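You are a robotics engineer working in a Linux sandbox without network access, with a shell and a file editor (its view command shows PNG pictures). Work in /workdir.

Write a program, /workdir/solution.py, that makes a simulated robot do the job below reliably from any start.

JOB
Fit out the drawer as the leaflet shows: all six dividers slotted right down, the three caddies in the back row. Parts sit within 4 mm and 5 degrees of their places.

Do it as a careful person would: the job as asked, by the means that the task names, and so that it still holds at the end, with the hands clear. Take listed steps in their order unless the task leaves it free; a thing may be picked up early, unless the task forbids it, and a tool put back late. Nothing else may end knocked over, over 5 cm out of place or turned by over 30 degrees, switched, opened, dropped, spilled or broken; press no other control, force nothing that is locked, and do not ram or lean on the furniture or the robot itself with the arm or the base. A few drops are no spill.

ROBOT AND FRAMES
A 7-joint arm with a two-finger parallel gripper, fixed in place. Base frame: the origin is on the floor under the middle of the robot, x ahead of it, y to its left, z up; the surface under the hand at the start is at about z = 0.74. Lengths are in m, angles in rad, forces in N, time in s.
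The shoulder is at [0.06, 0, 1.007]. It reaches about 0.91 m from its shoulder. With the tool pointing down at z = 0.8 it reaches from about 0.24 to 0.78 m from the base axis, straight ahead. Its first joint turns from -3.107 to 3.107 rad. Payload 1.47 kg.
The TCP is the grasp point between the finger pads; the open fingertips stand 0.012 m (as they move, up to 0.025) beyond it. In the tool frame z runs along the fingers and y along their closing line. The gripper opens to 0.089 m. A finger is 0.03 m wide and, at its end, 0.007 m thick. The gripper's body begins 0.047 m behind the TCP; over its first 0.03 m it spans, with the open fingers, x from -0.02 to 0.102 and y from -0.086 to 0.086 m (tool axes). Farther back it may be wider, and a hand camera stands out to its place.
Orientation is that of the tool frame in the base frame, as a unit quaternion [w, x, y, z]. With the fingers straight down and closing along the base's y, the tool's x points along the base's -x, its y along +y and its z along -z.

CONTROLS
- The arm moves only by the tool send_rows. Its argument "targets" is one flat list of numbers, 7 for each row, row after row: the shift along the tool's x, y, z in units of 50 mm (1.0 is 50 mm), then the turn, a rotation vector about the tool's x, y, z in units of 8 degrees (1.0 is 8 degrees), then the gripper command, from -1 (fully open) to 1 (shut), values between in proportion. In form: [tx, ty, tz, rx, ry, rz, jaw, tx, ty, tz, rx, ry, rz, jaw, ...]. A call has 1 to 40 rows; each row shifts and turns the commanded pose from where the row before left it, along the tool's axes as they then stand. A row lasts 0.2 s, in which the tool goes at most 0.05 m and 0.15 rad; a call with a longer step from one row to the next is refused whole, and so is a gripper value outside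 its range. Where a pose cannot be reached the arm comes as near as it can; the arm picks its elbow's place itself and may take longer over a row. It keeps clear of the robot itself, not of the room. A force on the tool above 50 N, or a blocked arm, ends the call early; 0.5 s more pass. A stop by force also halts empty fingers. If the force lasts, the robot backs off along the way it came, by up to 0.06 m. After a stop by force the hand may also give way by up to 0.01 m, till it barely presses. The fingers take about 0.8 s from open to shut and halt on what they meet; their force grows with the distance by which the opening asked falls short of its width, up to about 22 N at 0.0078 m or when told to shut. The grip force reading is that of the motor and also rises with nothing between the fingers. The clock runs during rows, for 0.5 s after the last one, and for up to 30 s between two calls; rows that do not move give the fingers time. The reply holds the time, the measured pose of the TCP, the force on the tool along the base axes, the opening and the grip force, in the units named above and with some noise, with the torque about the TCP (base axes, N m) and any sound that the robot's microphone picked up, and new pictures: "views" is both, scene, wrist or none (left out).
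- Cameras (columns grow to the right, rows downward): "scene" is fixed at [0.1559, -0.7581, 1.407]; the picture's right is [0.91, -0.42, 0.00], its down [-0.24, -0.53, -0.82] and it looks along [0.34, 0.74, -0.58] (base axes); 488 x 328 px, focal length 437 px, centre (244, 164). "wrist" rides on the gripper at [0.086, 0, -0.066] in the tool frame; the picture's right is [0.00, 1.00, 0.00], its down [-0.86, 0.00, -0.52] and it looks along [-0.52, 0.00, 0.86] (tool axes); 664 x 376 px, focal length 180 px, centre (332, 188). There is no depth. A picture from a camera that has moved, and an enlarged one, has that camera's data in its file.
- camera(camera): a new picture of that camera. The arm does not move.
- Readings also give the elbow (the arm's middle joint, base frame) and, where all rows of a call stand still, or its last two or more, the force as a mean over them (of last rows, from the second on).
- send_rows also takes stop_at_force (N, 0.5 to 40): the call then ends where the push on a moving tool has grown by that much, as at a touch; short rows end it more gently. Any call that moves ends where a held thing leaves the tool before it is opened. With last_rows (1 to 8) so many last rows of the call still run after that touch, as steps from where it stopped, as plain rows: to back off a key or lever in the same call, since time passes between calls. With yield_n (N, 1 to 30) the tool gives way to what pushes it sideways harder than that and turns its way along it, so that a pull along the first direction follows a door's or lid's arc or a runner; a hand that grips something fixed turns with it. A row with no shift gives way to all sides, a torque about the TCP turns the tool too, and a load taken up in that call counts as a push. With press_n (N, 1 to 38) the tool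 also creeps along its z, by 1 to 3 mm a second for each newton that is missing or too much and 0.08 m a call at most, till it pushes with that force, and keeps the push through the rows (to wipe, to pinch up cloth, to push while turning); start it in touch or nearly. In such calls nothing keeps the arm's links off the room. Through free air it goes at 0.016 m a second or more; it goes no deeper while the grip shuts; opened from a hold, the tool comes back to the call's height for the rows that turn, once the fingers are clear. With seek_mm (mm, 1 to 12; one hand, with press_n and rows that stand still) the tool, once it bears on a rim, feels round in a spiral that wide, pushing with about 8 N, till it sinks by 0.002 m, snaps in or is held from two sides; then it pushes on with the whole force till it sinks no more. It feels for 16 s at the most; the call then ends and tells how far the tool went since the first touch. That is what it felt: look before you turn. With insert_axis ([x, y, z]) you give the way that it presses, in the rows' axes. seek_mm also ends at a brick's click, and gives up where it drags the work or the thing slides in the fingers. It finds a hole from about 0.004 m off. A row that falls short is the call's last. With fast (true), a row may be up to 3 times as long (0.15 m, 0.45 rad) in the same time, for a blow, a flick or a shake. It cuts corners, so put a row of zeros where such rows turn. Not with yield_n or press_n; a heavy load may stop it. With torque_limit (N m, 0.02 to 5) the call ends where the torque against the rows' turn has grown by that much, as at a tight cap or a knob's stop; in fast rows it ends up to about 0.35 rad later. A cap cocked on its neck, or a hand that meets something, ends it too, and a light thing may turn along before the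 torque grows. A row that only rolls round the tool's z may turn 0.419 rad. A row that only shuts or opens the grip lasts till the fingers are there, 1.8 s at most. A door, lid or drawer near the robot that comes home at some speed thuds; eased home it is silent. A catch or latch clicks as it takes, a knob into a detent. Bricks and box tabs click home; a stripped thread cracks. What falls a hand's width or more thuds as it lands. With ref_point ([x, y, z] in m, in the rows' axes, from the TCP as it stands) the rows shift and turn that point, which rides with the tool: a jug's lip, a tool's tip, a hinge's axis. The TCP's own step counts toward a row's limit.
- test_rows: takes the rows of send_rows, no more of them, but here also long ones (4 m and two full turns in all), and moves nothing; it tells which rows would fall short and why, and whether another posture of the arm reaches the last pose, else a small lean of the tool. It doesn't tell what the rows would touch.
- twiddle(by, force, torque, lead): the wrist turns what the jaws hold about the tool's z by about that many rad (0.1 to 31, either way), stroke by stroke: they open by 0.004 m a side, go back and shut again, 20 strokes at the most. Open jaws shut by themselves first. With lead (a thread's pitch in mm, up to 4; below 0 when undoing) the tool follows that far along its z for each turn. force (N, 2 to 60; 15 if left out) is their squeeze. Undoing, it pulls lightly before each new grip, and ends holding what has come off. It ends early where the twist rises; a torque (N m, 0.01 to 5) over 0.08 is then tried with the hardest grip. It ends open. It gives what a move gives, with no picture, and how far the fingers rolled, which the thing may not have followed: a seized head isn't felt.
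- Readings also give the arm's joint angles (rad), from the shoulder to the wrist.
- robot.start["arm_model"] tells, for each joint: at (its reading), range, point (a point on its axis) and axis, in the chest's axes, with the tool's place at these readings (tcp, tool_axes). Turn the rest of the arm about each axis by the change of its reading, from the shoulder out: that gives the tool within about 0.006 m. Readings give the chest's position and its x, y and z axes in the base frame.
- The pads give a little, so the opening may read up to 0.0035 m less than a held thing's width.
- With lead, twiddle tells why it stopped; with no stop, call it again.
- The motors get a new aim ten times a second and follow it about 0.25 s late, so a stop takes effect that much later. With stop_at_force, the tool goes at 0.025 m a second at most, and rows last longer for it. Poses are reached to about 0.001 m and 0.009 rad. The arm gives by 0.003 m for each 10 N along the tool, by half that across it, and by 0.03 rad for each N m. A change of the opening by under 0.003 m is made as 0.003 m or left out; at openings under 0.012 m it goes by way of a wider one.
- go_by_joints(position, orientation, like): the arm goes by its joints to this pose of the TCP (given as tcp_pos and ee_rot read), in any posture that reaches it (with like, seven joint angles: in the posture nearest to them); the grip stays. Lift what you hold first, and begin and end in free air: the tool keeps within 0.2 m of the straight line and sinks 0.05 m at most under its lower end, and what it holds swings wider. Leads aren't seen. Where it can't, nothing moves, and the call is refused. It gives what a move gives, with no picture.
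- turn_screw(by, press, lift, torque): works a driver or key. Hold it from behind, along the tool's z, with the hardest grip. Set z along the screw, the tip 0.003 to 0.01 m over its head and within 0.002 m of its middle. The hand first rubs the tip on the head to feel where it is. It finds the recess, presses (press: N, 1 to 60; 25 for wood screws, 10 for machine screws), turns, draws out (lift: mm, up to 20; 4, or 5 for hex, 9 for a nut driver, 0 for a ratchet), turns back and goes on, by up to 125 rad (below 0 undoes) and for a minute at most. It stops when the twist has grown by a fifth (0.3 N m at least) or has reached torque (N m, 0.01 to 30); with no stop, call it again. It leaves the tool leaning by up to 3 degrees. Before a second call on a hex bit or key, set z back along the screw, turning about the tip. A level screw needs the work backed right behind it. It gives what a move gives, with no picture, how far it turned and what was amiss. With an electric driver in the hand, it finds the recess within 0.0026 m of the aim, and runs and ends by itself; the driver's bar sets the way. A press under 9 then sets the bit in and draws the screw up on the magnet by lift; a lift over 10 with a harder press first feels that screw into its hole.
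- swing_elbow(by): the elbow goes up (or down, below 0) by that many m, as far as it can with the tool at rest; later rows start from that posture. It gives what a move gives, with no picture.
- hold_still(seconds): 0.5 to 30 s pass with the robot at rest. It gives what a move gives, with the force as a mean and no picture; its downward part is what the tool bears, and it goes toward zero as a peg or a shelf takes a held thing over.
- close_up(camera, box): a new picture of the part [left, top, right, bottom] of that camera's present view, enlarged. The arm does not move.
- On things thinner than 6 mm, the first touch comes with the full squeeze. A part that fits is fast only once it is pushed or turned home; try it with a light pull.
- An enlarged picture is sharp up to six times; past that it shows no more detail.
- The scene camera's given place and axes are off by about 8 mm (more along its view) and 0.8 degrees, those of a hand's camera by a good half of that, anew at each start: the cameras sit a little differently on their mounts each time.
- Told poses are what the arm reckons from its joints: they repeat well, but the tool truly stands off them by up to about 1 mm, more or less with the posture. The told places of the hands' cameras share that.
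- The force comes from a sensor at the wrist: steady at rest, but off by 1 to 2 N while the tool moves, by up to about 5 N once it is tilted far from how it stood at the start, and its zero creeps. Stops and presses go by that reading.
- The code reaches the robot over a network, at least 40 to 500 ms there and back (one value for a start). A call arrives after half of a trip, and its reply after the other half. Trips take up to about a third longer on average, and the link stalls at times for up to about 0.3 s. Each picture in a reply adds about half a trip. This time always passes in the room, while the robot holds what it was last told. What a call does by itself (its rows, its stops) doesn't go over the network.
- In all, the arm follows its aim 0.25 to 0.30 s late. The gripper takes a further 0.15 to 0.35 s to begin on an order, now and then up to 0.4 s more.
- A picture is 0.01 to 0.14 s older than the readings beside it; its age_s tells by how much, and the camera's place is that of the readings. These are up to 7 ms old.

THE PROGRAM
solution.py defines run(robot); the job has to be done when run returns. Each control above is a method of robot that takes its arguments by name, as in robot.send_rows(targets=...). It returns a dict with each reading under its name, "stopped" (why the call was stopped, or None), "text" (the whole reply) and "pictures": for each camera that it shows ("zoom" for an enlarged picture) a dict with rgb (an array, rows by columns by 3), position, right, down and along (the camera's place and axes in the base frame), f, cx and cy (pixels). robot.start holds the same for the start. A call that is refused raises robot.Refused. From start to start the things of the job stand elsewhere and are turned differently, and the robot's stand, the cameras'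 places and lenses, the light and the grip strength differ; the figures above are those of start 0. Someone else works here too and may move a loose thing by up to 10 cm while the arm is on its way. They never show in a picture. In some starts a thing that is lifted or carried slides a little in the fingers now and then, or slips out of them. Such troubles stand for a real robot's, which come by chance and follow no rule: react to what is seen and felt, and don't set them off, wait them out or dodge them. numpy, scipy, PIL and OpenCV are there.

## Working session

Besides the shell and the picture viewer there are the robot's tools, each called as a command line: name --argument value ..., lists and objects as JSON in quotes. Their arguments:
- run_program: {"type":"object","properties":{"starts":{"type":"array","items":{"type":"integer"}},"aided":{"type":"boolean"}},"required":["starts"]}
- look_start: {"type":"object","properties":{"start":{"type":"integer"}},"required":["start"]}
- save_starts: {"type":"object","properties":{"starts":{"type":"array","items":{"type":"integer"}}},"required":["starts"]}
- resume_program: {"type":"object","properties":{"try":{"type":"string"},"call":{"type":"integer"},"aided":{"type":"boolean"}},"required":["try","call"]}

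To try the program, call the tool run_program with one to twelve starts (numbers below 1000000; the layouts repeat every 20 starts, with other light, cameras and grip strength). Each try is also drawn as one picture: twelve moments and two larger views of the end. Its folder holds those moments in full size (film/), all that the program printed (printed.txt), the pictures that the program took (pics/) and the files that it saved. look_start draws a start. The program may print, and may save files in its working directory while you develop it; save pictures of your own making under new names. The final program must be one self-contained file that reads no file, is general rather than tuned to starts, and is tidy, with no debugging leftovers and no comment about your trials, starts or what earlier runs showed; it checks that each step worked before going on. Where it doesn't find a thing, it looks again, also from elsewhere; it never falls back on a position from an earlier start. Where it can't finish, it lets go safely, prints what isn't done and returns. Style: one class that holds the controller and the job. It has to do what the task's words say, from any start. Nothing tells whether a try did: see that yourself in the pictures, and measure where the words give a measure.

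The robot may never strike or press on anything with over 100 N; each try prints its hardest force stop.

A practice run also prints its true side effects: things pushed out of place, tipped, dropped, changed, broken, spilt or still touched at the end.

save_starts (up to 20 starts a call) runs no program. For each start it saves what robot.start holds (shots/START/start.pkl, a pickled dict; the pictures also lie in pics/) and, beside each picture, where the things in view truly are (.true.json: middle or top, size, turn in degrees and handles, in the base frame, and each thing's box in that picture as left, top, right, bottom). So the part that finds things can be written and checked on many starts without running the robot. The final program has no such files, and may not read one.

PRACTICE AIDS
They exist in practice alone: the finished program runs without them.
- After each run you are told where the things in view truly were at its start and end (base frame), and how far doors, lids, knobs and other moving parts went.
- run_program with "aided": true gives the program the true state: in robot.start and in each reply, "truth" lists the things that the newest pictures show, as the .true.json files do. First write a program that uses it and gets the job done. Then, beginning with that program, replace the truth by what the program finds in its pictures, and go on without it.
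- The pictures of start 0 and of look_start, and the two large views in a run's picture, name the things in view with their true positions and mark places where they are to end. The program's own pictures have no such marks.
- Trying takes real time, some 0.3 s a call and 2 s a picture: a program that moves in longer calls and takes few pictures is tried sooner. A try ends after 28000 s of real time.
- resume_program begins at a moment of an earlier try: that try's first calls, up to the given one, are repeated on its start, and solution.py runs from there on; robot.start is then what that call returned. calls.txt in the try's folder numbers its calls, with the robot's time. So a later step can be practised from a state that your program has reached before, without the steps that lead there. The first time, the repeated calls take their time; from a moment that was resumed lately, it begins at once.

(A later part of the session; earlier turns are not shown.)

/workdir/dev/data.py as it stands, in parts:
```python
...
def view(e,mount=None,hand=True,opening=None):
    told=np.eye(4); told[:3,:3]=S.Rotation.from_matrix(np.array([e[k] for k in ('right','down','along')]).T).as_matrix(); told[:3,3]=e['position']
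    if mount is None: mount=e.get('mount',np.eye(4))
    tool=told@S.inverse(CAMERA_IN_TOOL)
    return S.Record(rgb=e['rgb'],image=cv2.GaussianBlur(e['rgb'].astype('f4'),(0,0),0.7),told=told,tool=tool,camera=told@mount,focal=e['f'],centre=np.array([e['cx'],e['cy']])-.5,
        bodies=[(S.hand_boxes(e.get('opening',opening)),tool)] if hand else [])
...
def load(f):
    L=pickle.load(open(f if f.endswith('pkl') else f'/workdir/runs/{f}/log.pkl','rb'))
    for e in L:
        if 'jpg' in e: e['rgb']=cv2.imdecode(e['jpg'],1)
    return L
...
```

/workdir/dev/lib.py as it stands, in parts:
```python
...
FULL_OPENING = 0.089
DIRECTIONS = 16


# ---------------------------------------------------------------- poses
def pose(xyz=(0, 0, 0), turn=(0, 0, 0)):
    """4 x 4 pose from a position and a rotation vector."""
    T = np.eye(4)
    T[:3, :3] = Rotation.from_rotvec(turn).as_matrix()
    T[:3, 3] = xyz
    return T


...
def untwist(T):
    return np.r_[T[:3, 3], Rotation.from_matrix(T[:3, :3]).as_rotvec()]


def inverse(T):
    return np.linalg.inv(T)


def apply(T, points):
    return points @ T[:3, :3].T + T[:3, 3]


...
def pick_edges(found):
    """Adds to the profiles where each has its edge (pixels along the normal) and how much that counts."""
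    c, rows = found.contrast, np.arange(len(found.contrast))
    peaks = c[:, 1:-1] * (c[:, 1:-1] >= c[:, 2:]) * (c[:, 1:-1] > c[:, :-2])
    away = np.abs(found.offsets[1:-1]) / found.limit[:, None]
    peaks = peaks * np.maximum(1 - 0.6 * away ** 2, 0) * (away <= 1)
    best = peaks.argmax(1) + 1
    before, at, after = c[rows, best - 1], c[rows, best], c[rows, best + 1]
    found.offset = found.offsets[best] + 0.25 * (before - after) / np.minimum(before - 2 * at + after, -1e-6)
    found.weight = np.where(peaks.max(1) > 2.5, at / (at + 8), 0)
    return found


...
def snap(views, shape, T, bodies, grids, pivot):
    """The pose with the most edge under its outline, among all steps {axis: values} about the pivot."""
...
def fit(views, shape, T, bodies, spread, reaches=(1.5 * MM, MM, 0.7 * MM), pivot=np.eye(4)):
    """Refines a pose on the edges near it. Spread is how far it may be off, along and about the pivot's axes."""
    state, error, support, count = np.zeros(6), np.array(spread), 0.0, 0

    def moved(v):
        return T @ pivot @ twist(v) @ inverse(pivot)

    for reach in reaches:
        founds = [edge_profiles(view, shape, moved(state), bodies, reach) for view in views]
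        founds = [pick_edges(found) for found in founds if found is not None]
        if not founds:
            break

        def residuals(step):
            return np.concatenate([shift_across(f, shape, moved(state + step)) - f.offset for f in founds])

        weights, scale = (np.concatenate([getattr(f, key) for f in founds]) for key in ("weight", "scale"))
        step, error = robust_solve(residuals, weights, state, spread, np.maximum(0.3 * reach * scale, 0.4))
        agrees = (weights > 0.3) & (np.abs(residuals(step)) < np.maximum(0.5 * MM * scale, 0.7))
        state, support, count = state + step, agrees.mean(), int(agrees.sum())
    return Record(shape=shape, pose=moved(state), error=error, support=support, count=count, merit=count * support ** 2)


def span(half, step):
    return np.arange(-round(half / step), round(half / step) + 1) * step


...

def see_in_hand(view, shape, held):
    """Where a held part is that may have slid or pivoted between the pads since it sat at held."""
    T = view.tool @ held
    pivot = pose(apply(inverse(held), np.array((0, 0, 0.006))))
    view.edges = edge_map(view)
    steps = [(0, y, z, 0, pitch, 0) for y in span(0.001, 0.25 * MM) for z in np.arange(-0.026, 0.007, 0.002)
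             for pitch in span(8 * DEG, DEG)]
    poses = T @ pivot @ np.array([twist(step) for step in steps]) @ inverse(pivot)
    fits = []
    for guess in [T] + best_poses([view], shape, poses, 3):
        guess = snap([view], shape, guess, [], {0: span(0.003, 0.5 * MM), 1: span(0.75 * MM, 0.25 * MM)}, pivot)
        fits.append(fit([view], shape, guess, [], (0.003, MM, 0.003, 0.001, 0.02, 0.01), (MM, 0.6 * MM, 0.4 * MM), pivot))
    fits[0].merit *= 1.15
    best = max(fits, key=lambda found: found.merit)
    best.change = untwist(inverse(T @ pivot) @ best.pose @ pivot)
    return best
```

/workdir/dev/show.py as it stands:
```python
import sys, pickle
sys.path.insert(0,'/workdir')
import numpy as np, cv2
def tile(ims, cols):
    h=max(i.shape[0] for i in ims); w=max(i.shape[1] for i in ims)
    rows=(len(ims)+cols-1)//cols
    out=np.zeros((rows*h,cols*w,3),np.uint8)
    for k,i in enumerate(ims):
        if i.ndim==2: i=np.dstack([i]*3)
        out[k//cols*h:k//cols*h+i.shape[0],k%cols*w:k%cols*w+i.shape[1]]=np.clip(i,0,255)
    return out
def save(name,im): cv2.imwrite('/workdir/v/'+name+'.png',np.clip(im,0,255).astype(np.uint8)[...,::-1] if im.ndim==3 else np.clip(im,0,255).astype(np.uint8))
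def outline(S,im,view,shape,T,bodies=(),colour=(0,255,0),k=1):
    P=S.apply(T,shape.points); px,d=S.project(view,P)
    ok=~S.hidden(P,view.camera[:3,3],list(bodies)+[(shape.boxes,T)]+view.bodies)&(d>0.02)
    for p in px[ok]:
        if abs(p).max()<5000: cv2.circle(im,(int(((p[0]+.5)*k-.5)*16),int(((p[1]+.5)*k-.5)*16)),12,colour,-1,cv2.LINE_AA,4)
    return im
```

run_program --starts '[6,7]' --aided true

```text
start 6: the program ran to its end; ended at 742 s after 655 calls; force stops 0; side effects: drawer cross is still touched; picture: runs/017_start6/film.png
truly, at the start (base frame, m): long divider middle [0.4, 0.272, 0.777], turned 0.0 degrees; long divider middle [0.4, 0.232, 0.777], turned 0.0 degrees; full-width divider middle [0.4, 0.192, 0.777], turned 0.0 degrees; middle divider middle [0.4, -0.185, 0.777], turned 0.0 degrees; short divider middle [0.325, -0.22, 0.777], turned 0.0 degrees; short divider middle [0.475, -0.22, 0.777], turned 0.0 degrees; oak caddy middle [0.284, -0.279, 0.788], turned 0.0 degrees; oak caddy middle [0.4, -0.279, 0.788], turned 0.0 degrees; oak caddy middle [0.516, -0.279, 0.788], turned 0.0 degrees; grooved drawer middle [0.394, 0.005, 0.788], turned -90.0 degrees; parts board middle [0.4, -0.01, 0.751], turned -90.0 degrees; orange t-shirt middle [0.42, -0.445, 0.759], its own corners (two of the hem, then the upper outer ends) [[0.492, -0.399, 0.742], [0.511, -0.41, 0.742], [0.458, -0.495, 0.741], [0.484, -0.493, 0.742]], the middle of its top edge [0.325, -0.456, 0.761], 23% lying open
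truly, at the end (base frame, m): long divider middle [0.412, -0.042, 0.783], turned 0.0 degrees; long divider middle [0.412, 0.052, 0.786], turned 0.0 degrees; full-width divider middle [0.468, 0.003, 0.865], turned 90.0 degrees; middle divider middle [0.4, -0.185, 0.777], turned 0.0 degrees; short divider middle [0.325, -0.22, 0.777], turned 0.0 degrees; short divider middle [0.475, -0.22, 0.777], turned 0.0 degrees; oak caddy middle [0.284, -0.279, 0.788], turned 0.0 degrees; oak caddy middle [0.4, -0.279, 0.788], turned 0.0 degrees; oak caddy middle [0.516, -0.279, 0.788], turned 0.0 degrees; grooved drawer middle [0.393, 0.005, 0.788], turned -90.0 degrees; parts board middle [0.4, -0.01, 0.751], turned -90.0 degrees; drawer leaflet middle [0.817, -0.03, 0.873], turned -94.0 degrees; orange t-shirt middle [0.421, 0.428, 0.757], its own corners (two of the hem, then the upper outer ends) [[0.296, 0.386, 0.742], [0.256, 0.417, 0.742], [0.377, 0.5, 0.741], [0.349, 0.502, 0.741]], the middle of its top edge [0.533, 0.407, 0.742], 25% lying open
! trouble 113.0 long divider stopped in row 3: the held thing left the tool; the commanded pose is now the measured one
! entry failed long divider 151.1
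! entry failed long divider 159.3
! entry failed long divider 167.7
! entry failed long divider 175.6
! trouble 176.7 long divider the long divider doesn't go in
! trouble 205.2 long divider the long divider sits badly in the fingers
! entry failed full-width divider 312.6
! entry failed full-width divider 327.1
! entry failed full-width divider 341.4
! entry failed full-width divider 356.0
! trouble 358.0 full-width divider the full-width divider doesn't go in
! entry failed full-width divider 386.5
! entry failed full-width divider 396.1
! entry failed full-width divider 448.8
! entry failed full-width divider 463.3
! entry failed full-width divider 477.3
! entry failed full-width divider 491.4
! trouble 493.6 full-width divider the full-width divider doesn't go in
! entry failed full-width divider 525.5
! entry failed full-width divider 539.9
! entry failed full-width divider 554.3
! entry failed full-width divider 568.6
! trouble 570.7 full-width divider the full-width divider doesn't go in
! trouble 590.6 full-width divider the full-width divider sits badly in the fingers
! entry failed full-width divider 621.1
! entry failed full-width divider 635.1
! entry failed full-width divider 649.5
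! entry failed full-width divider 663.5
! trouble 665.3 full-width divider the full-width divider doesn't go in
! entry failed full-width divider 696.9
! entry failed full-width divider 711.1
! entry failed full-width divider 725.2
! entry failed full-width divider 739.4
! trouble 741.4 full-width divider the full-width divider doesn't go in
! GAVE UP the full-width divider could not be put in
! end: calls 655 pics 290 time 741.4 cpu 81

start 7: the program ran to its end; ended at 385 s after 267 calls; force stops 0; side effects: none; picture: runs/017_start7/film.png
truly, at the start (base frame, m): long divider middle [0.337, 0.511, 0.777], turned 45.0 degrees; long divider middle [0.366, 0.483, 0.777], turned 45.0 degrees; full-width divider middle [0.394, 0.454, 0.777], turned 45.0 degrees; middle divider middle [0.661, 0.188, 0.777], turned 45.0 degrees; short divider middle [0.632, 0.11, 0.777], turned 45.0 degrees; short divider middle [0.738, 0.216, 0.777], turned 45.0 degrees; oak caddy middle [0.645, 0.04, 0.788], turned 45.0 degrees; oak caddy middle [0.727, 0.122, 0.788], turned 45.0 degrees; oak caddy middle [0.809, 0.204, 0.788], turned 45.0 degrees; grooved drawer middle [0.522, 0.318, 0.788], turned -45.0 degrees; parts board middle [0.537, 0.311, 0.751], turned -45.0 degrees
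truly, at the end (base frame, m): long divider middle [0.568, 0.298, 0.783], turned 45.0 degrees; long divider middle [0.502, 0.365, 0.783], turned 45.0 degrees; full-width divider middle [0.616, 0.425, 0.843], turned -45.0 degrees; middle divider middle [0.661, 0.188, 0.777], turned 45.0 degrees; short divider middle [0.632, 0.11, 0.777], turned 45.0 degrees; short divider middle [0.738, 0.216, 0.777], turned 45.0 degrees; oak caddy middle [0.645, 0.04, 0.788], turned 45.0 degrees; oak caddy middle [0.727, 0.122, 0.788], turned 45.0 degrees; oak caddy middle [0.809, 0.204, 0.788], turned 45.0 degrees; grooved drawer middle [0.522, 0.318, 0.788], turned -45.0 degrees; parts board middle [0.537, 0.311, 0.751], turned -45.0 degrees; drawer leaflet middle [0.846, 0.59, 0.873], turned -42.0 degrees; orange t-shirt middle [0.86, 0.018, 0.759], its own corners (two of the hem, then the upper outer ends) [[0.877, 0.101, 0.742], [0.899, 0.107, 0.742], [0.921, 0.009, 0.741], [0.938, 0.029, 0.742]], the middle of its top edge [0.8, -0.057, 0.761], 23% lying open
! entry failed long divider 95.5
! entry failed long divider 105.5
! entry failed long divider 115.5
! entry failed long divider 126.7
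! trouble 128.6 long divider the long divider doesn't go in
! entry failed long divider 204.4
! entry failed long divider 215.5
! entry failed full-width divider 277.6
! entry failed full-width divider 295.4
! entry failed full-width divider 313.7
! entry failed full-width divider 331.6
! trouble 334.1 full-width divider the full-width divider doesn't go in
! trouble 346.9 full-width divider the arm fell short
! trouble 353.1 full-width divider the arm fell short
! trouble 359.6 full-width divider the arm fell short
! trouble 366.1 full-width divider the arm fell short
! trouble 372.4 full-width divider the arm fell short
! trouble 378.7 full-width divider the arm fell short
! trouble 384.9 full-width divider the arm fell short
! GAVE UP the full-width divider could not be put in
! end: calls 267 pics 113 time 384.9 cpu 42
```

```bash
cd /workdir; sed -n 1,52p runs/017_start7/trace.txt | cut -c1-170; echo; sed -n 11,32p runs/017_start6/trace.txt | cut -c1-170
```

```text
cal 6 0.94 [  3.06  -1.44  -3.97  -2.56   1.21 -10.11] [534.66 331.19 747.79   0.22   0.43 785.23]
found long divider [ -12.17  267.19   -0.1    -1.5    -1.83 3141.57] 0.89 0
found full-width divider [  -12.62   186.9     -0.11     0.59    -4.39 -3141.33] 0.94 0
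found long divider [ -12.32  227.1     0.03    0.81   -0.31 3141.57] 0.88 0
found caddy [  -11.94  -284.16     0.38    -1.32    -1.67 -1569.2 ] 0.91 0
found caddy [  104.38  -284.18     0.32     1.1     -5.33 -1567.98] 0.87 0
found middle divider [ -12.07 -190.11    0.42    1.16    0.07    1.16] 0.94 102
found caddy [ -128.34  -284.25    -0.14    -0.42    -0.86 -1567.02] 0.84 0
found short divider [  62.88 -225.13    0.31   -0.38   -0.18    0.57] 0.88 46
found short divider [ -86.93 -225.06    0.27    1.     -0.43    3.24] 0.85 45
  plan long divider 0 [ 0.   0.  44.5] lean 0
  inspect [ 0.2  -0.04 -0.39 -0.24 -1.13 -0.11] 0.90 306 0
  plan long divider 0 [ 0.   0.  44.5] lean 0
    grip [ 0.44 -0.43 -0.07 -0.43  3.47  0.6 ] err [ 0.33  1.42 15.8 ] 0.94 62
    grip [-0.4   0.77  1.39  0.42 -7.5   7.52] err [ 0.35  1.48 16.3 ] 0.94 61
    grip [  0.59   0.42   5.25  -0.31 -66.83   4.7 ] err [ 0.36  1.61 16.64] 0.98 63
    drawer [-0.21  0.25  0.22 -0.09 -0.16 -0.03] 0.97 606
    grip [-0.    0.06 -0.2  -0.32  1.35  1.03] err [ 0.41  1.57 16.61] 0.94 61
    drawer [-0.01 -0.12  0.26 -0.24 -0.02 -0.29] 0.97 461
    above    A [ 2.07  0.97 63.08] B [ 1.92  1.51 71.88] F [0.49 2.62 0.8 ] T [ 0.07 -0.13  0.28]
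   stop 46 95.5 MAIN/do_step/insert/move stopped in row 6: the force on the tool changed by as much a []
    entered  A [ 0.77 -0.25 60.19] B [ 0.68  1.78 66.75] F [ 0.42  1.41 -0.7 ] T [0.   0.04 0.13]
! entry failed long divider 95.5
    grip [-0.21  0.05 -1.59 -0.16  1.86  1.75] err [ 0.4   1.31 14.53] 0.90 61
    grip [-0.08 -0.01 -0.31 -0.41  4.55 -0.89] err [ 0.38  1.28 14.28] 0.99 67
    drawer [-0.18  0.1  -0.   -0.1   0.14  0.1 ] 0.99 719
    grip [ 0.21  0.   -0.55 -0.35  1.07  0.32] err [ 0.39  1.29 14.35] 0.99 67
    drawer [ 0.08 -0.29  0.07  0.02 -0.3  -0.03] 0.98 471
    above    A [ 1.15  0.6  62.71] B [ 1.04 -0.11 70.13] F [ 0.14  0.14 -0.4 ] T [-0.02  0.01  0.01]
   stop 56 105.5 MAIN/do_step/insert/move stopped in row 6: the force on the tool changed by as much a []
    entered  A [ 2.33 -0.05 56.52] B [ 2.13 -0.31 66.56] F [0.21 0.35 1.5 ] T [-0.04 -0.21  0.01]
! entry failed long divider 105.5
    grip [-0.3  -0.71 -2.67 -0.14  1.47 -9.28] err [ 0.38  1.41 15.16] 1.00 69
    grip [-0.53  0.35  0.56 -0.3   1.29  2.82] err [ 0.36  1.42 15.45] 1.00 69
    drawer [ 0.04  0.4   0.17 -0.24  0.03  0.05] 0.98 712
    grip [ 0.38 -0.3  -1.14 -0.05  8.2  -2.93] err [ 0.36  1.4  15.  ] 1.00 69
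    drawer [ 0.08 -0.12  0.26  0.17 -0.31 -0.25] 0.98 477
    above    A [ 1.33  0.08 63.51] B [ 1.24  0.18 70.  ] F [-0.07  0.35 -0.4 ] T [-0.06 -0.01 -0.02]
   stop 66 115.5 MAIN/do_step/insert/move stopped in row 8: the force on the tool changed by as much a []
    entered  A [ 1.23  0.47 55.87] B [ 1.15  0.52 61.84] F [ 2.76  0.5  -0.5 ] T [-0.06 -0.1  -0.01]
! entry failed long divider 115.5
    grip [ 0.67 -0.2  -0.21 -0.21  4.38 -0.98] err [ 0.37  1.28 14.14] 1.00 68
    grip [-0.54  0.49  0.26 -0.18  9.44  3.75] err [ 0.36  1.27 14.06] 1.00 67
    drawer [ 0.08  0.16 -0.   -0.03  0.02  0.  ] 0.98 718
    grip [ 0.2  -0.46 -0.69  0.04  2.72 -4.27] err [ 0.37  1.27 13.98] 1.00 67
    drawer [-0.04 -0.04 -0.01  0.09 -0.28  0.12] 0.99 503
    above    A [ 0.76  0.06 63.49] B [ 0.66 -0.22 70.37] F [ 0.14  0.14 -0.5 ] T [-0.01  0.01  0.  ]
    entered  A [-1.68 -0.46 51.33] B [-1.69 -0.76 49.66] F [0.78 0.49 1.7 ] T [-0.06  0.25  0.  ]
    grip [-0.06  0.4   0.01  0.05 74.24  2.97] err [ 0.4   1.56 16.37] 1.00 62
! entry failed long divider 126.7
    grip [ 0.32  0.1  -0.78 -0.1   2.61  1.51] err [ 0.42  1.53 16.44] 0.98 61
! trouble 128.6 long divider the long divider doesn't go in

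  plan long divider 1 [ 0.   0.  44.5] lean 0
  inspect [-0.43 -0.04  0.11 -0.22  1.58 -0.4 ] 0.88 295 0
  plan long divider 1 [ 0.   0.  44.5] lean 0
    grip [ 0.08  0.26  0.94 -0.    3.69  0.75] err [ 0.35  1.24 14.11] 1.00 32
    grip [-0.11 -0.01  0.08 -0.    2.63 -0.15] err [ 0.36  1.29 14.61] 1.00 32
    grip [-0.78 -0.12 -0.89  0.02  8.18  0.36] err [ 0.43  1.42 14.78] 0.88 30
    drawer [-0.23  0.09 -0.05 -0.22  0.55 -0.44] 0.98 697
    grip [ -0.34   0.08  -2.36   0.03 -14.14  -1.15] err [ 0.46  1.63 16.4 ] 0.97 33
    drawer [-0.35  0.24 -0.32 -0.64  0.71 -0.02] 0.97 540
    above    A [ 1.9  -0.54 62.52] B [ 1.77  0.53 70.13] F [-0.  -0.  -0.7] T [-0.   -0.01 -0.01]
    entered  A [-0.52  0.16 49.49] B [-0.52  0.28 49.81] F [-2.2  -1.2   0.51] T [-0.01  0.05  0.05]
    grip [ -0.2   -0.21   1.72   0.03 -13.23   1.45] err [ 0.4   1.62 16.72] 1.00 33
   stop 48 90.9 MAIN/do_step/insert/move stopped in row 11: the force on the tool changed by as much  []
    down     A [-0.48 -0.34  0.19] B [-0.48  0.13 -0.64] F [-0.9  0.1  0.2] T [-0.04  0.08  0.03]
  plan long divider 0 [ 0.   0.  44.5] lean 0
  inspect [ 1.13  0.15 -0.6   2.02 -1.89  0.56] 0.93 208 0
  plan long divider 1 [ 0.   0.  44.5] lean 0
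  inspect [ 0.18  0.02 -0.08  1.37  1.5  -0.77] 0.90 301 0
  plan long divider 1 [ 0.   0.  44.5] lean 0
    grip [ 0.27  0.15  0.59 -0.01  0.77  0.63] err [ 0.35  1.24 14.11] 1.00 33
   stop 67 113.0 MAIN/do_step/pick_up/travel/move stopped in row 3: the held thing left the tool; the commande []
! trouble 113.0 long divider stopped in row 3: the held thing left the tool; the commanded pose is now the measured one
```

```bash
cd /workdir/dev; cat > t7.py <<'E'
from data import *
BY={s.name:s for s in S.SHAPES}
ims=[]
for run,ids in (('017_start7',(0,1,2,3)),('017_start6',(0,1,2,3))):
    L=[e for e in load(run) if e['tag'].endswith('check_grip')]
    for i in ids:
        e=L[i]; v=view(e); sh=BY[e['held'][0]]
        ims.append(outline(S,e['rgb'].copy(),v,sh,v.tool@L[0]['held'][1]))
L=[e for e in load('017_start6') if e['tag'].endswith('check_grip') and e['held'][0].startswith('full')]
e=L[3]; v=view(e); ims.append(outline(S,e['rgb'].copy(),v,S.FULL,v.tool@L[0]['held'][1]))
save('p_raw',tile(ims,3))
E
python t7.py
```

```text
(no output)
```

View /workdir/v/p_raw.png

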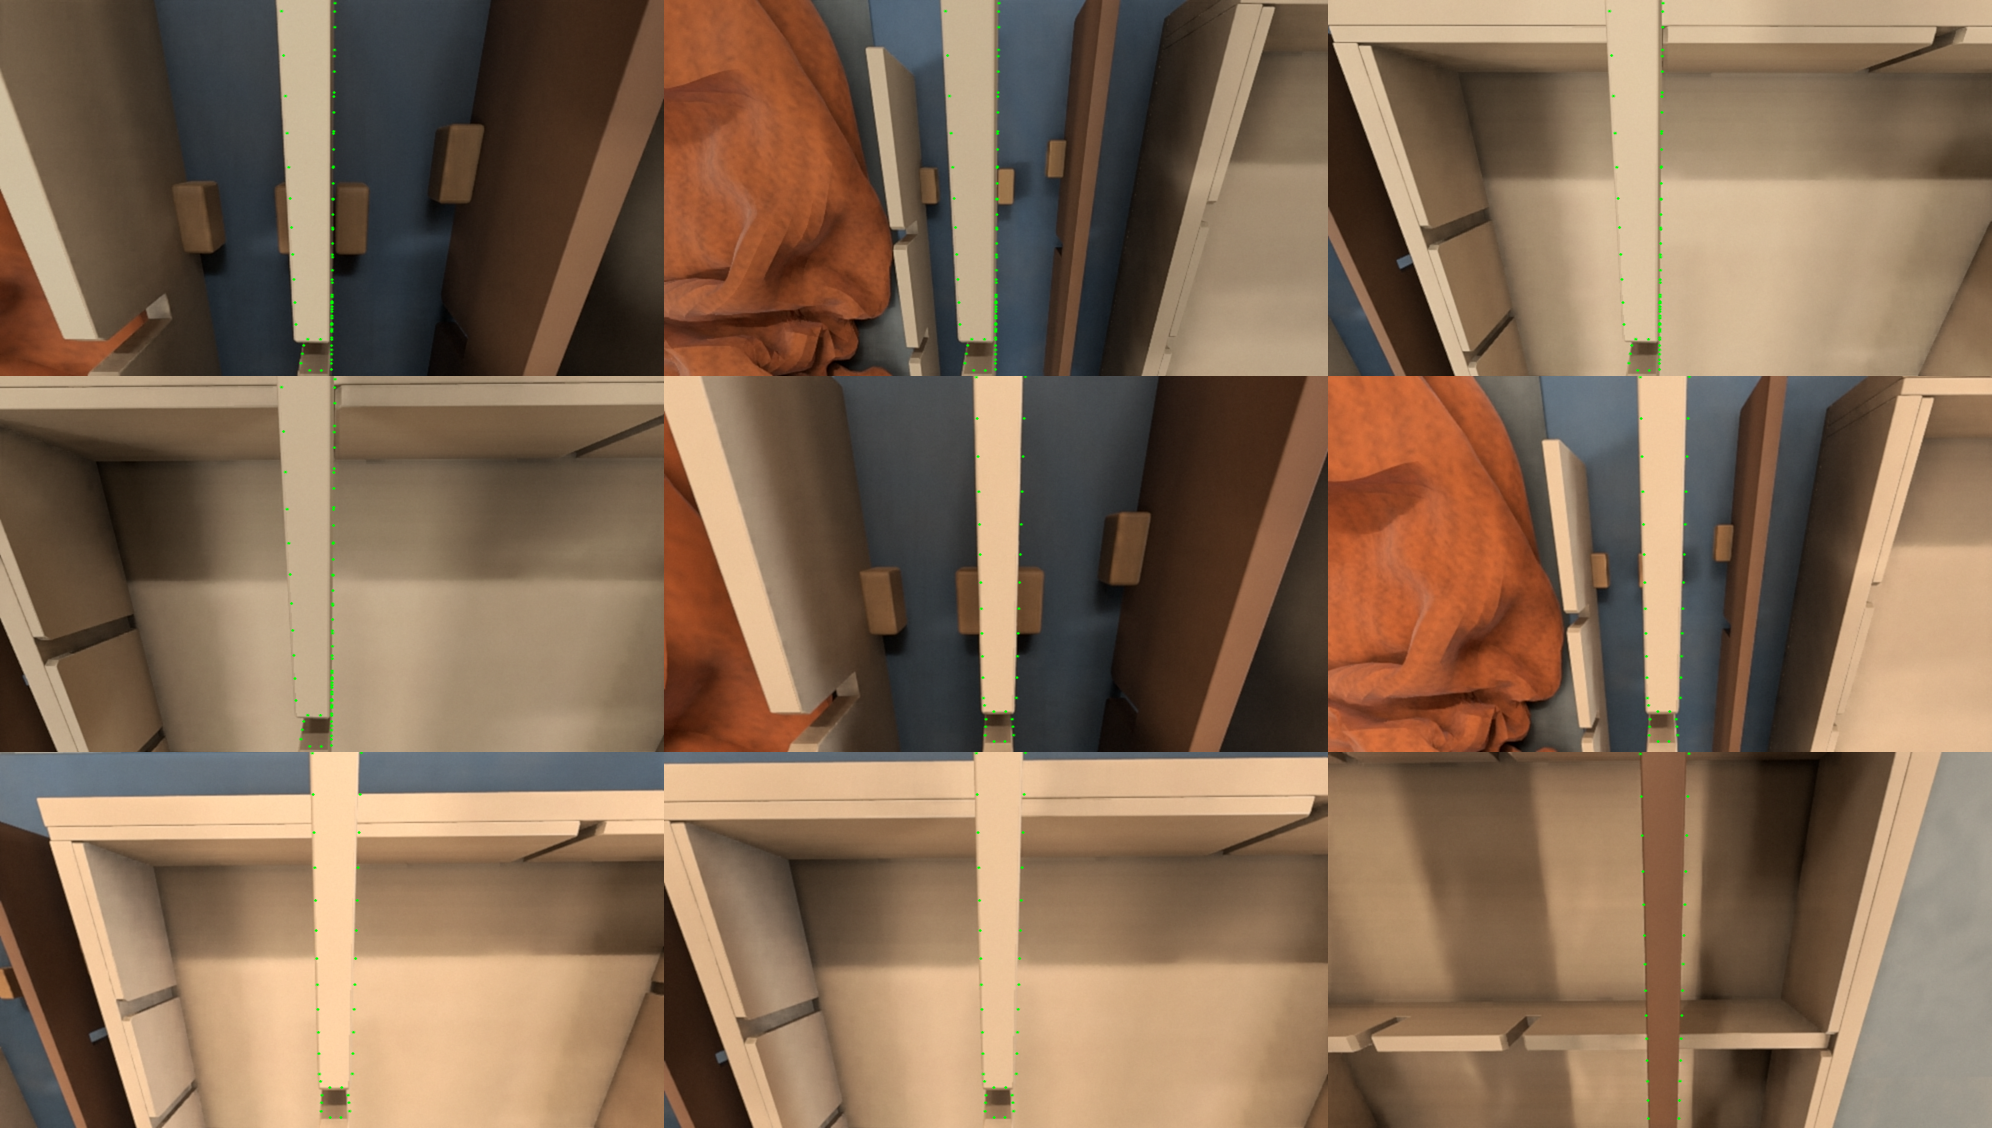

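```bash
cd /workdir/dev; python - <<'E'
s=open('lib.py').read()
s=s[:s.index('def see_in_hand')]
s=s.replace("peaks = peaks * np.maximum(1 - 0.6 * away ** 2, 0) * (away <= 1)\n    best = peaks.argmax(1) + 1","peaks = peaks * (away <= 1)\n    best = (peaks / (peaks + SAT) * (1 - 0.6 * away ** 2)).argmax(1) + 1")
s=s.replace("DIRECTIONS = 16\n","DIRECTIONS = 16\nSAT = 15\n")
s=s.replace("merit=count * support ** 2)","merit=count * support ** 2,\n                  seen=np.concatenate([f.index for f in founds] + [[0]]))")
s=s.replace("state, error, support, count = np.zeros(6), np.array(spread), 0.0, 0","state, error, support, count, founds = np.zeros(6), np.array(spread), 0.0, 0, []")
open('lib.py','w').write(s)
E
cat > t8.py <<'E'
from data import *
BY={s.name:s for s in S.SHAPES}
S.SAT=float(sys.argv[1])
def truth_in_hand(e,name):
    best=None
    for t in e['truth'] or []:
        if t['name'].endswith(name):
            loc=S.apply(S.inverse(e['tool']),np.array(t['centre']))*1000
            if best is None or np.linalg.norm(loc)<np.linalg.norm(best): best=loc
    return best
for run in sys.argv[2:]:
    L=load(run); prev=None
    for e in L:
        if not e['tag'].endswith('check_grip'):
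            if 'inspect' in e['tag']: prev=None
            continue
        v=view(e); sh=BY[e['held'][0]]
        if prev is None:
            held=e['held'][1]; pivot=S.pose(S.apply(S.inverse(held),np.array((0,0,0.006))))
            g=S.snap([v],sh,v.tool@held,[],{0:S.span(0.002,0.0005),1:S.span(0.001,0.0002)},pivot)
            f=S.fit([v],sh,g,[],(0.001,0.0005,0.0003,0.001,0.001,0.003),(0.0006,0.0004,0.0003),pivot)
            ref=S.inverse(v.tool)@f.pose; prev=1; t0=truth_in_hand(e,sh.name)
            print('\n',sh.name[:5],'ref',S.untwist(S.inverse(held@pivot)@ref@pivot)*1000,'%.2f %d:'%(f.support,f.count),end=' ')
        f=S.fit([v],sh,v.tool@ref,[],(0.001,0.0001,0.003,0.001,0.02,0.001),(0.0006,0.0004,0.0003),pivot)
        P=sh.points[f.seen[:-1]]; P=P[P[:,2]>=sh.rim-1e-4]
        d=np.linalg.norm(S.apply(f.pose,P)-S.apply(v.tool@ref,P),axis=1).max()*1000
        t=truth_in_hand(e,sh.name)
        print('%.1f/%.2f[%s]'%(d,f.support,'%d'%round(np.linalg.norm(t-t0)) if t is not None else '?'),end=' ')
E
python t8.py 15 017_start7 017_start6 | cut -c1-420
```

```text
 long  ref [ 0.55 -0.49  0.04 -0.3   0.05  0.06] 0.97 64: 0.2/0.97[0] 0.2/0.92[1] 0.3/0.91[1] 0.3/0.91[1] 1.2/0.93[0] 1.1/0.94[1] 1.3/0.90[1] 4.4/0.94[2] 4.7/0.94[1] 4.6/0.96[1] 3.2/0.94[1] 3.6/0.94[1] 3.2/0.93[1] 2.3/0.92[0] 2.0/0.90[1] 
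 long  ref [ 0.8  -0.41 -0.05 -0.31 -0.05 -0.14] 0.94 64: 0.3/0.94[0] 0.3/0.97[2] 0.2/0.94[2] 0.4/0.91[1] 0.2/0.87[0] 
 long  ref [ 0.61 -0.36 -0.07  0.08 -0.07  0.32] 0.97 66: 0.4/0.94[0] 0.6/0.93[1] 0.6/0.96[0] 0.6/0.94[0] 0.7/0.90[1] 0.7/0.93[1] 0.7/0.96[1] 2.2/0.92[0] 2.5/0.92[0] 3.5/0.90[1] 3.6/0.94[1] 3.5/0.92[1] 
 full- ref [-2.05 -0.43 -0.14 -0.56 -0.11 -1.24] 0.92 54: 1.3/0.95[0] 1.2/1.00[0] 1.3/1.00[1] 0.7/1.00[1] 2.1/1.00[1] 0.4/0.80[1] 0.2/0.83[1] 0.5/0.97[2] 0.7/0.80[2] 1.6/0.98[1] 5.2/0.96[2] 4.8/0.88[2] 3.2/0.90[2] 2.2/0.95[3] 1.9/0.88[2] 0.3/0.97[3] 3.5/0.97[3] 5.3/0.91[2] 1.7/0.90[3] 0.2/0.97[3] 0.7/0.81[3] 4.1/0.97[3] 0.7/0.95[2] 1.4/0.92[3] 5.4/0.93[3] 4.0/0.94[3] 
 long  ref [-0.11  0.3   0.09  0.   -0.07  0.27] 1.00 32: 0.6/1.00[0] 0.4/1.00[1] 0.6/0.85[0] 0.6/0.85[1] 1.9/0.97[1] 
 long  ref [0.54 0.16 0.09 0.02 0.08 0.64] 1.00 33: 0.5/1.00[0] 
 long  ref [ 0.64  0.12  0.12 -0.01  0.1   0.34] 1.00 33: 0.7/1.00[0] 0.5/1.00[1] 0.8/0.91[1] 0.7/0.97[0] 1.5/0.97[0] 1.4/0.94[1] 1.1/0.94[0] 1.2/0.97[0] 1.0/0.91[1] 1.0/0.97[1] 0.6/0.97[1] 0.5/0.91[0] 0.5/0.97[1] 0.7/1.00[1] 
 long  ref [ 0.89  0.04 -0.03  0.02 -0.04  1.84] 1.00 35: 0.2/1.00[0] 0.5/0.50[20] 0.3/0.23[20] 0.5/0.17[20] 1.6/0.49[20] 
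 long  ref [ 0.99 -0.16 -0.08  0.   -0.07  0.54] 1.00 32: 0.7/1.00[0] 0.2/1.00[0] 1.3/0.91[1] 0.9/1.00[1] 0.6/1.00[1] 
 full- ref [ 2.   -0.01 -0.1   0.   -0.11  0.37] 1.00 26: 1.1/1.00[0] 1.0/1.00[1] 3.0/1.00[3] 3.0/1.00[3] 3.0/1.00[3] 
 full- ref [ 2.    0.28 -0.05 -0.01  0.04 -1.02] 1.00 26: 1.1/1.00[0] 0.9/1.00[1] 1.0/1.00[1] 1.0/1.00[1] 3.8/1.00[1] 9.5/1.00[3] 8.4/0.90[4] 8.8/0.93[4] 9.1/0.93[3] 9.4/1.00[4] 8.8/0.97[3] 7.4/0.77[4] 7.3/0.77[5] 6.9/0.77[5] 7.6/0.77[5] 7.7/0.77[4] 6.6/0.73[5] 0.1/0.12[5] 0.1/0.15[5] 5.8/0.67[5] 5.2/0.57[6] 5.1/0.57[6] 4.4/0.57[5] 0.1/0.27[6] 0.4/0.23[7] 3.7/0.46[6] 
 full- ref [-2.    0.12  0.03  0.01 -0.02  0.26] 1.00 26: 0.2/1.00[0] 2.2/1.00[0] 0.2/1.00[1] 0.4/1.00[1] 6.2/1.00[1] 6.4/1.00[1] 6.3/1.00[1] 6.4/1.00[1] 10.6/1.00[1] 10.8/1.00[1] 10.5/1.00[1] 10.7/1.00[2] 10.1/1.00[1] 6.0/1.00[1] 
 full- ref [-2.   -0.33 -0.05  0.01 -0.05 -1.24] 1.00 28: 1.0/1.00[0] 1.4/1.00[1] 1.5/1.00[1] 1.4/1.00[1] 3.3/1.00[1] 9.4/1.00[3] 8.8/0.97[3] 9.2/1.00[4] 9.3/1.00[4] 8.5/0.90[4] 8.7/1.00[4] 8.4/0.73[4] 6.0/0.73[6] 8.1/0.73[6] 8.0/0.77[6] 8.1/0.73[5] 7.9/0.73[6] 1.8/0.14[1] 0.1/0.14[2] 0.6/0.07[2] 0.6/0.04[2] 0.5/0.04[2] 0.7/0.11[2] 1.7/0.18[3] 1.7/0.11[5] 0.3/0.04[5] 
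 full- ref [-2.   -0.12 -0.03 -0.01 -0.04  0.38] 1.00 26: 0.2/1.00[0] 2.7/1.00[0] 0.2/1.00[1] 0.2/1.00[0] 3.9/1.00[0] 10.7/1.00[2] 10.7/1.00[3] 10.0/1.00[2] 9.6/0.94[2] 9.2/0.94[2] 9.8/1.00[3] 4.5/0.61[3] 5.4/0.64[4] 5.7/0.64[4] 5.9/0.67[4] 5.5/0.54[4] 3.8/0.57[4] 1.4/0.25[4] 4.8/0.61[4] 4.3/0.57[5] 4.4/0.50[5] 3.9/0.57[4] 4.8/0.57[5] 1.7/0.29[6] 1.6/0.29[6] 3.1/0.46[6] 
 full- ref [-2.    0.17  0.03  0.    0.01  0.96] 1.00 26: 0.5/1.00[0] 12.7/1.00[21] 
 full- ref [-2.   -0.24 -0.06  0.   -0.06  0.4 ] 0.96 25: 0.5/0.96[0] 2.7/1.00[1] 0.2/1.00[1] 0.2/1.00[1] 3.6/1.00[1] 9.7/0.97[2] 9.5/1.00[2] 9.9/1.00[3] 10.2/1.00[3] 10.2/1.00[2] 9.5/1.00[3] 2.7/0.50[3] 7.1/0.77[3] 8.5/0.81[3] 8.1/0.81[3] 8.4/0.78[4] 4.3/0.53[3] 1.0/0.31[4] 1.5/0.25[5] 2.2/0.23[5] 3.1/0.37[5] 2.6/0.40[5] 3.6/0.40[5] 1.5/0.23[5] 1.2/0.27[7] 2.1/0.30[6] 
 full- ref [-2.   -0.12 -0.02 -0.01 -0.03  0.45] 1.00 26: 0.2/1.00[0] 2.7/1.00[1] 0.1/1.00[1] 0.1/1.00[1] 3.5/1.00[1] 4.7/0.68[2] 6.4/0.75[1] 8.0/0.83[2] 9.6/0.94[1] 8.5/0.90[1] 9.3/0.97[1] 5.5/0.64[2] 6.4/0.70[3] 6.2/0.62[2] 5.5/0.54[4] 5.0/0.54[3] 5.3/0.70[2] 5.2/0.64[2] 5.1/0.61[3] 4.3/0.57[3] 3.9/0.46[4] 4.0/0.61[4] 4.4/0.54[3] 1.9/0.32[4] 2.5/0.32[4] 1.7/0.32[4] 
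```

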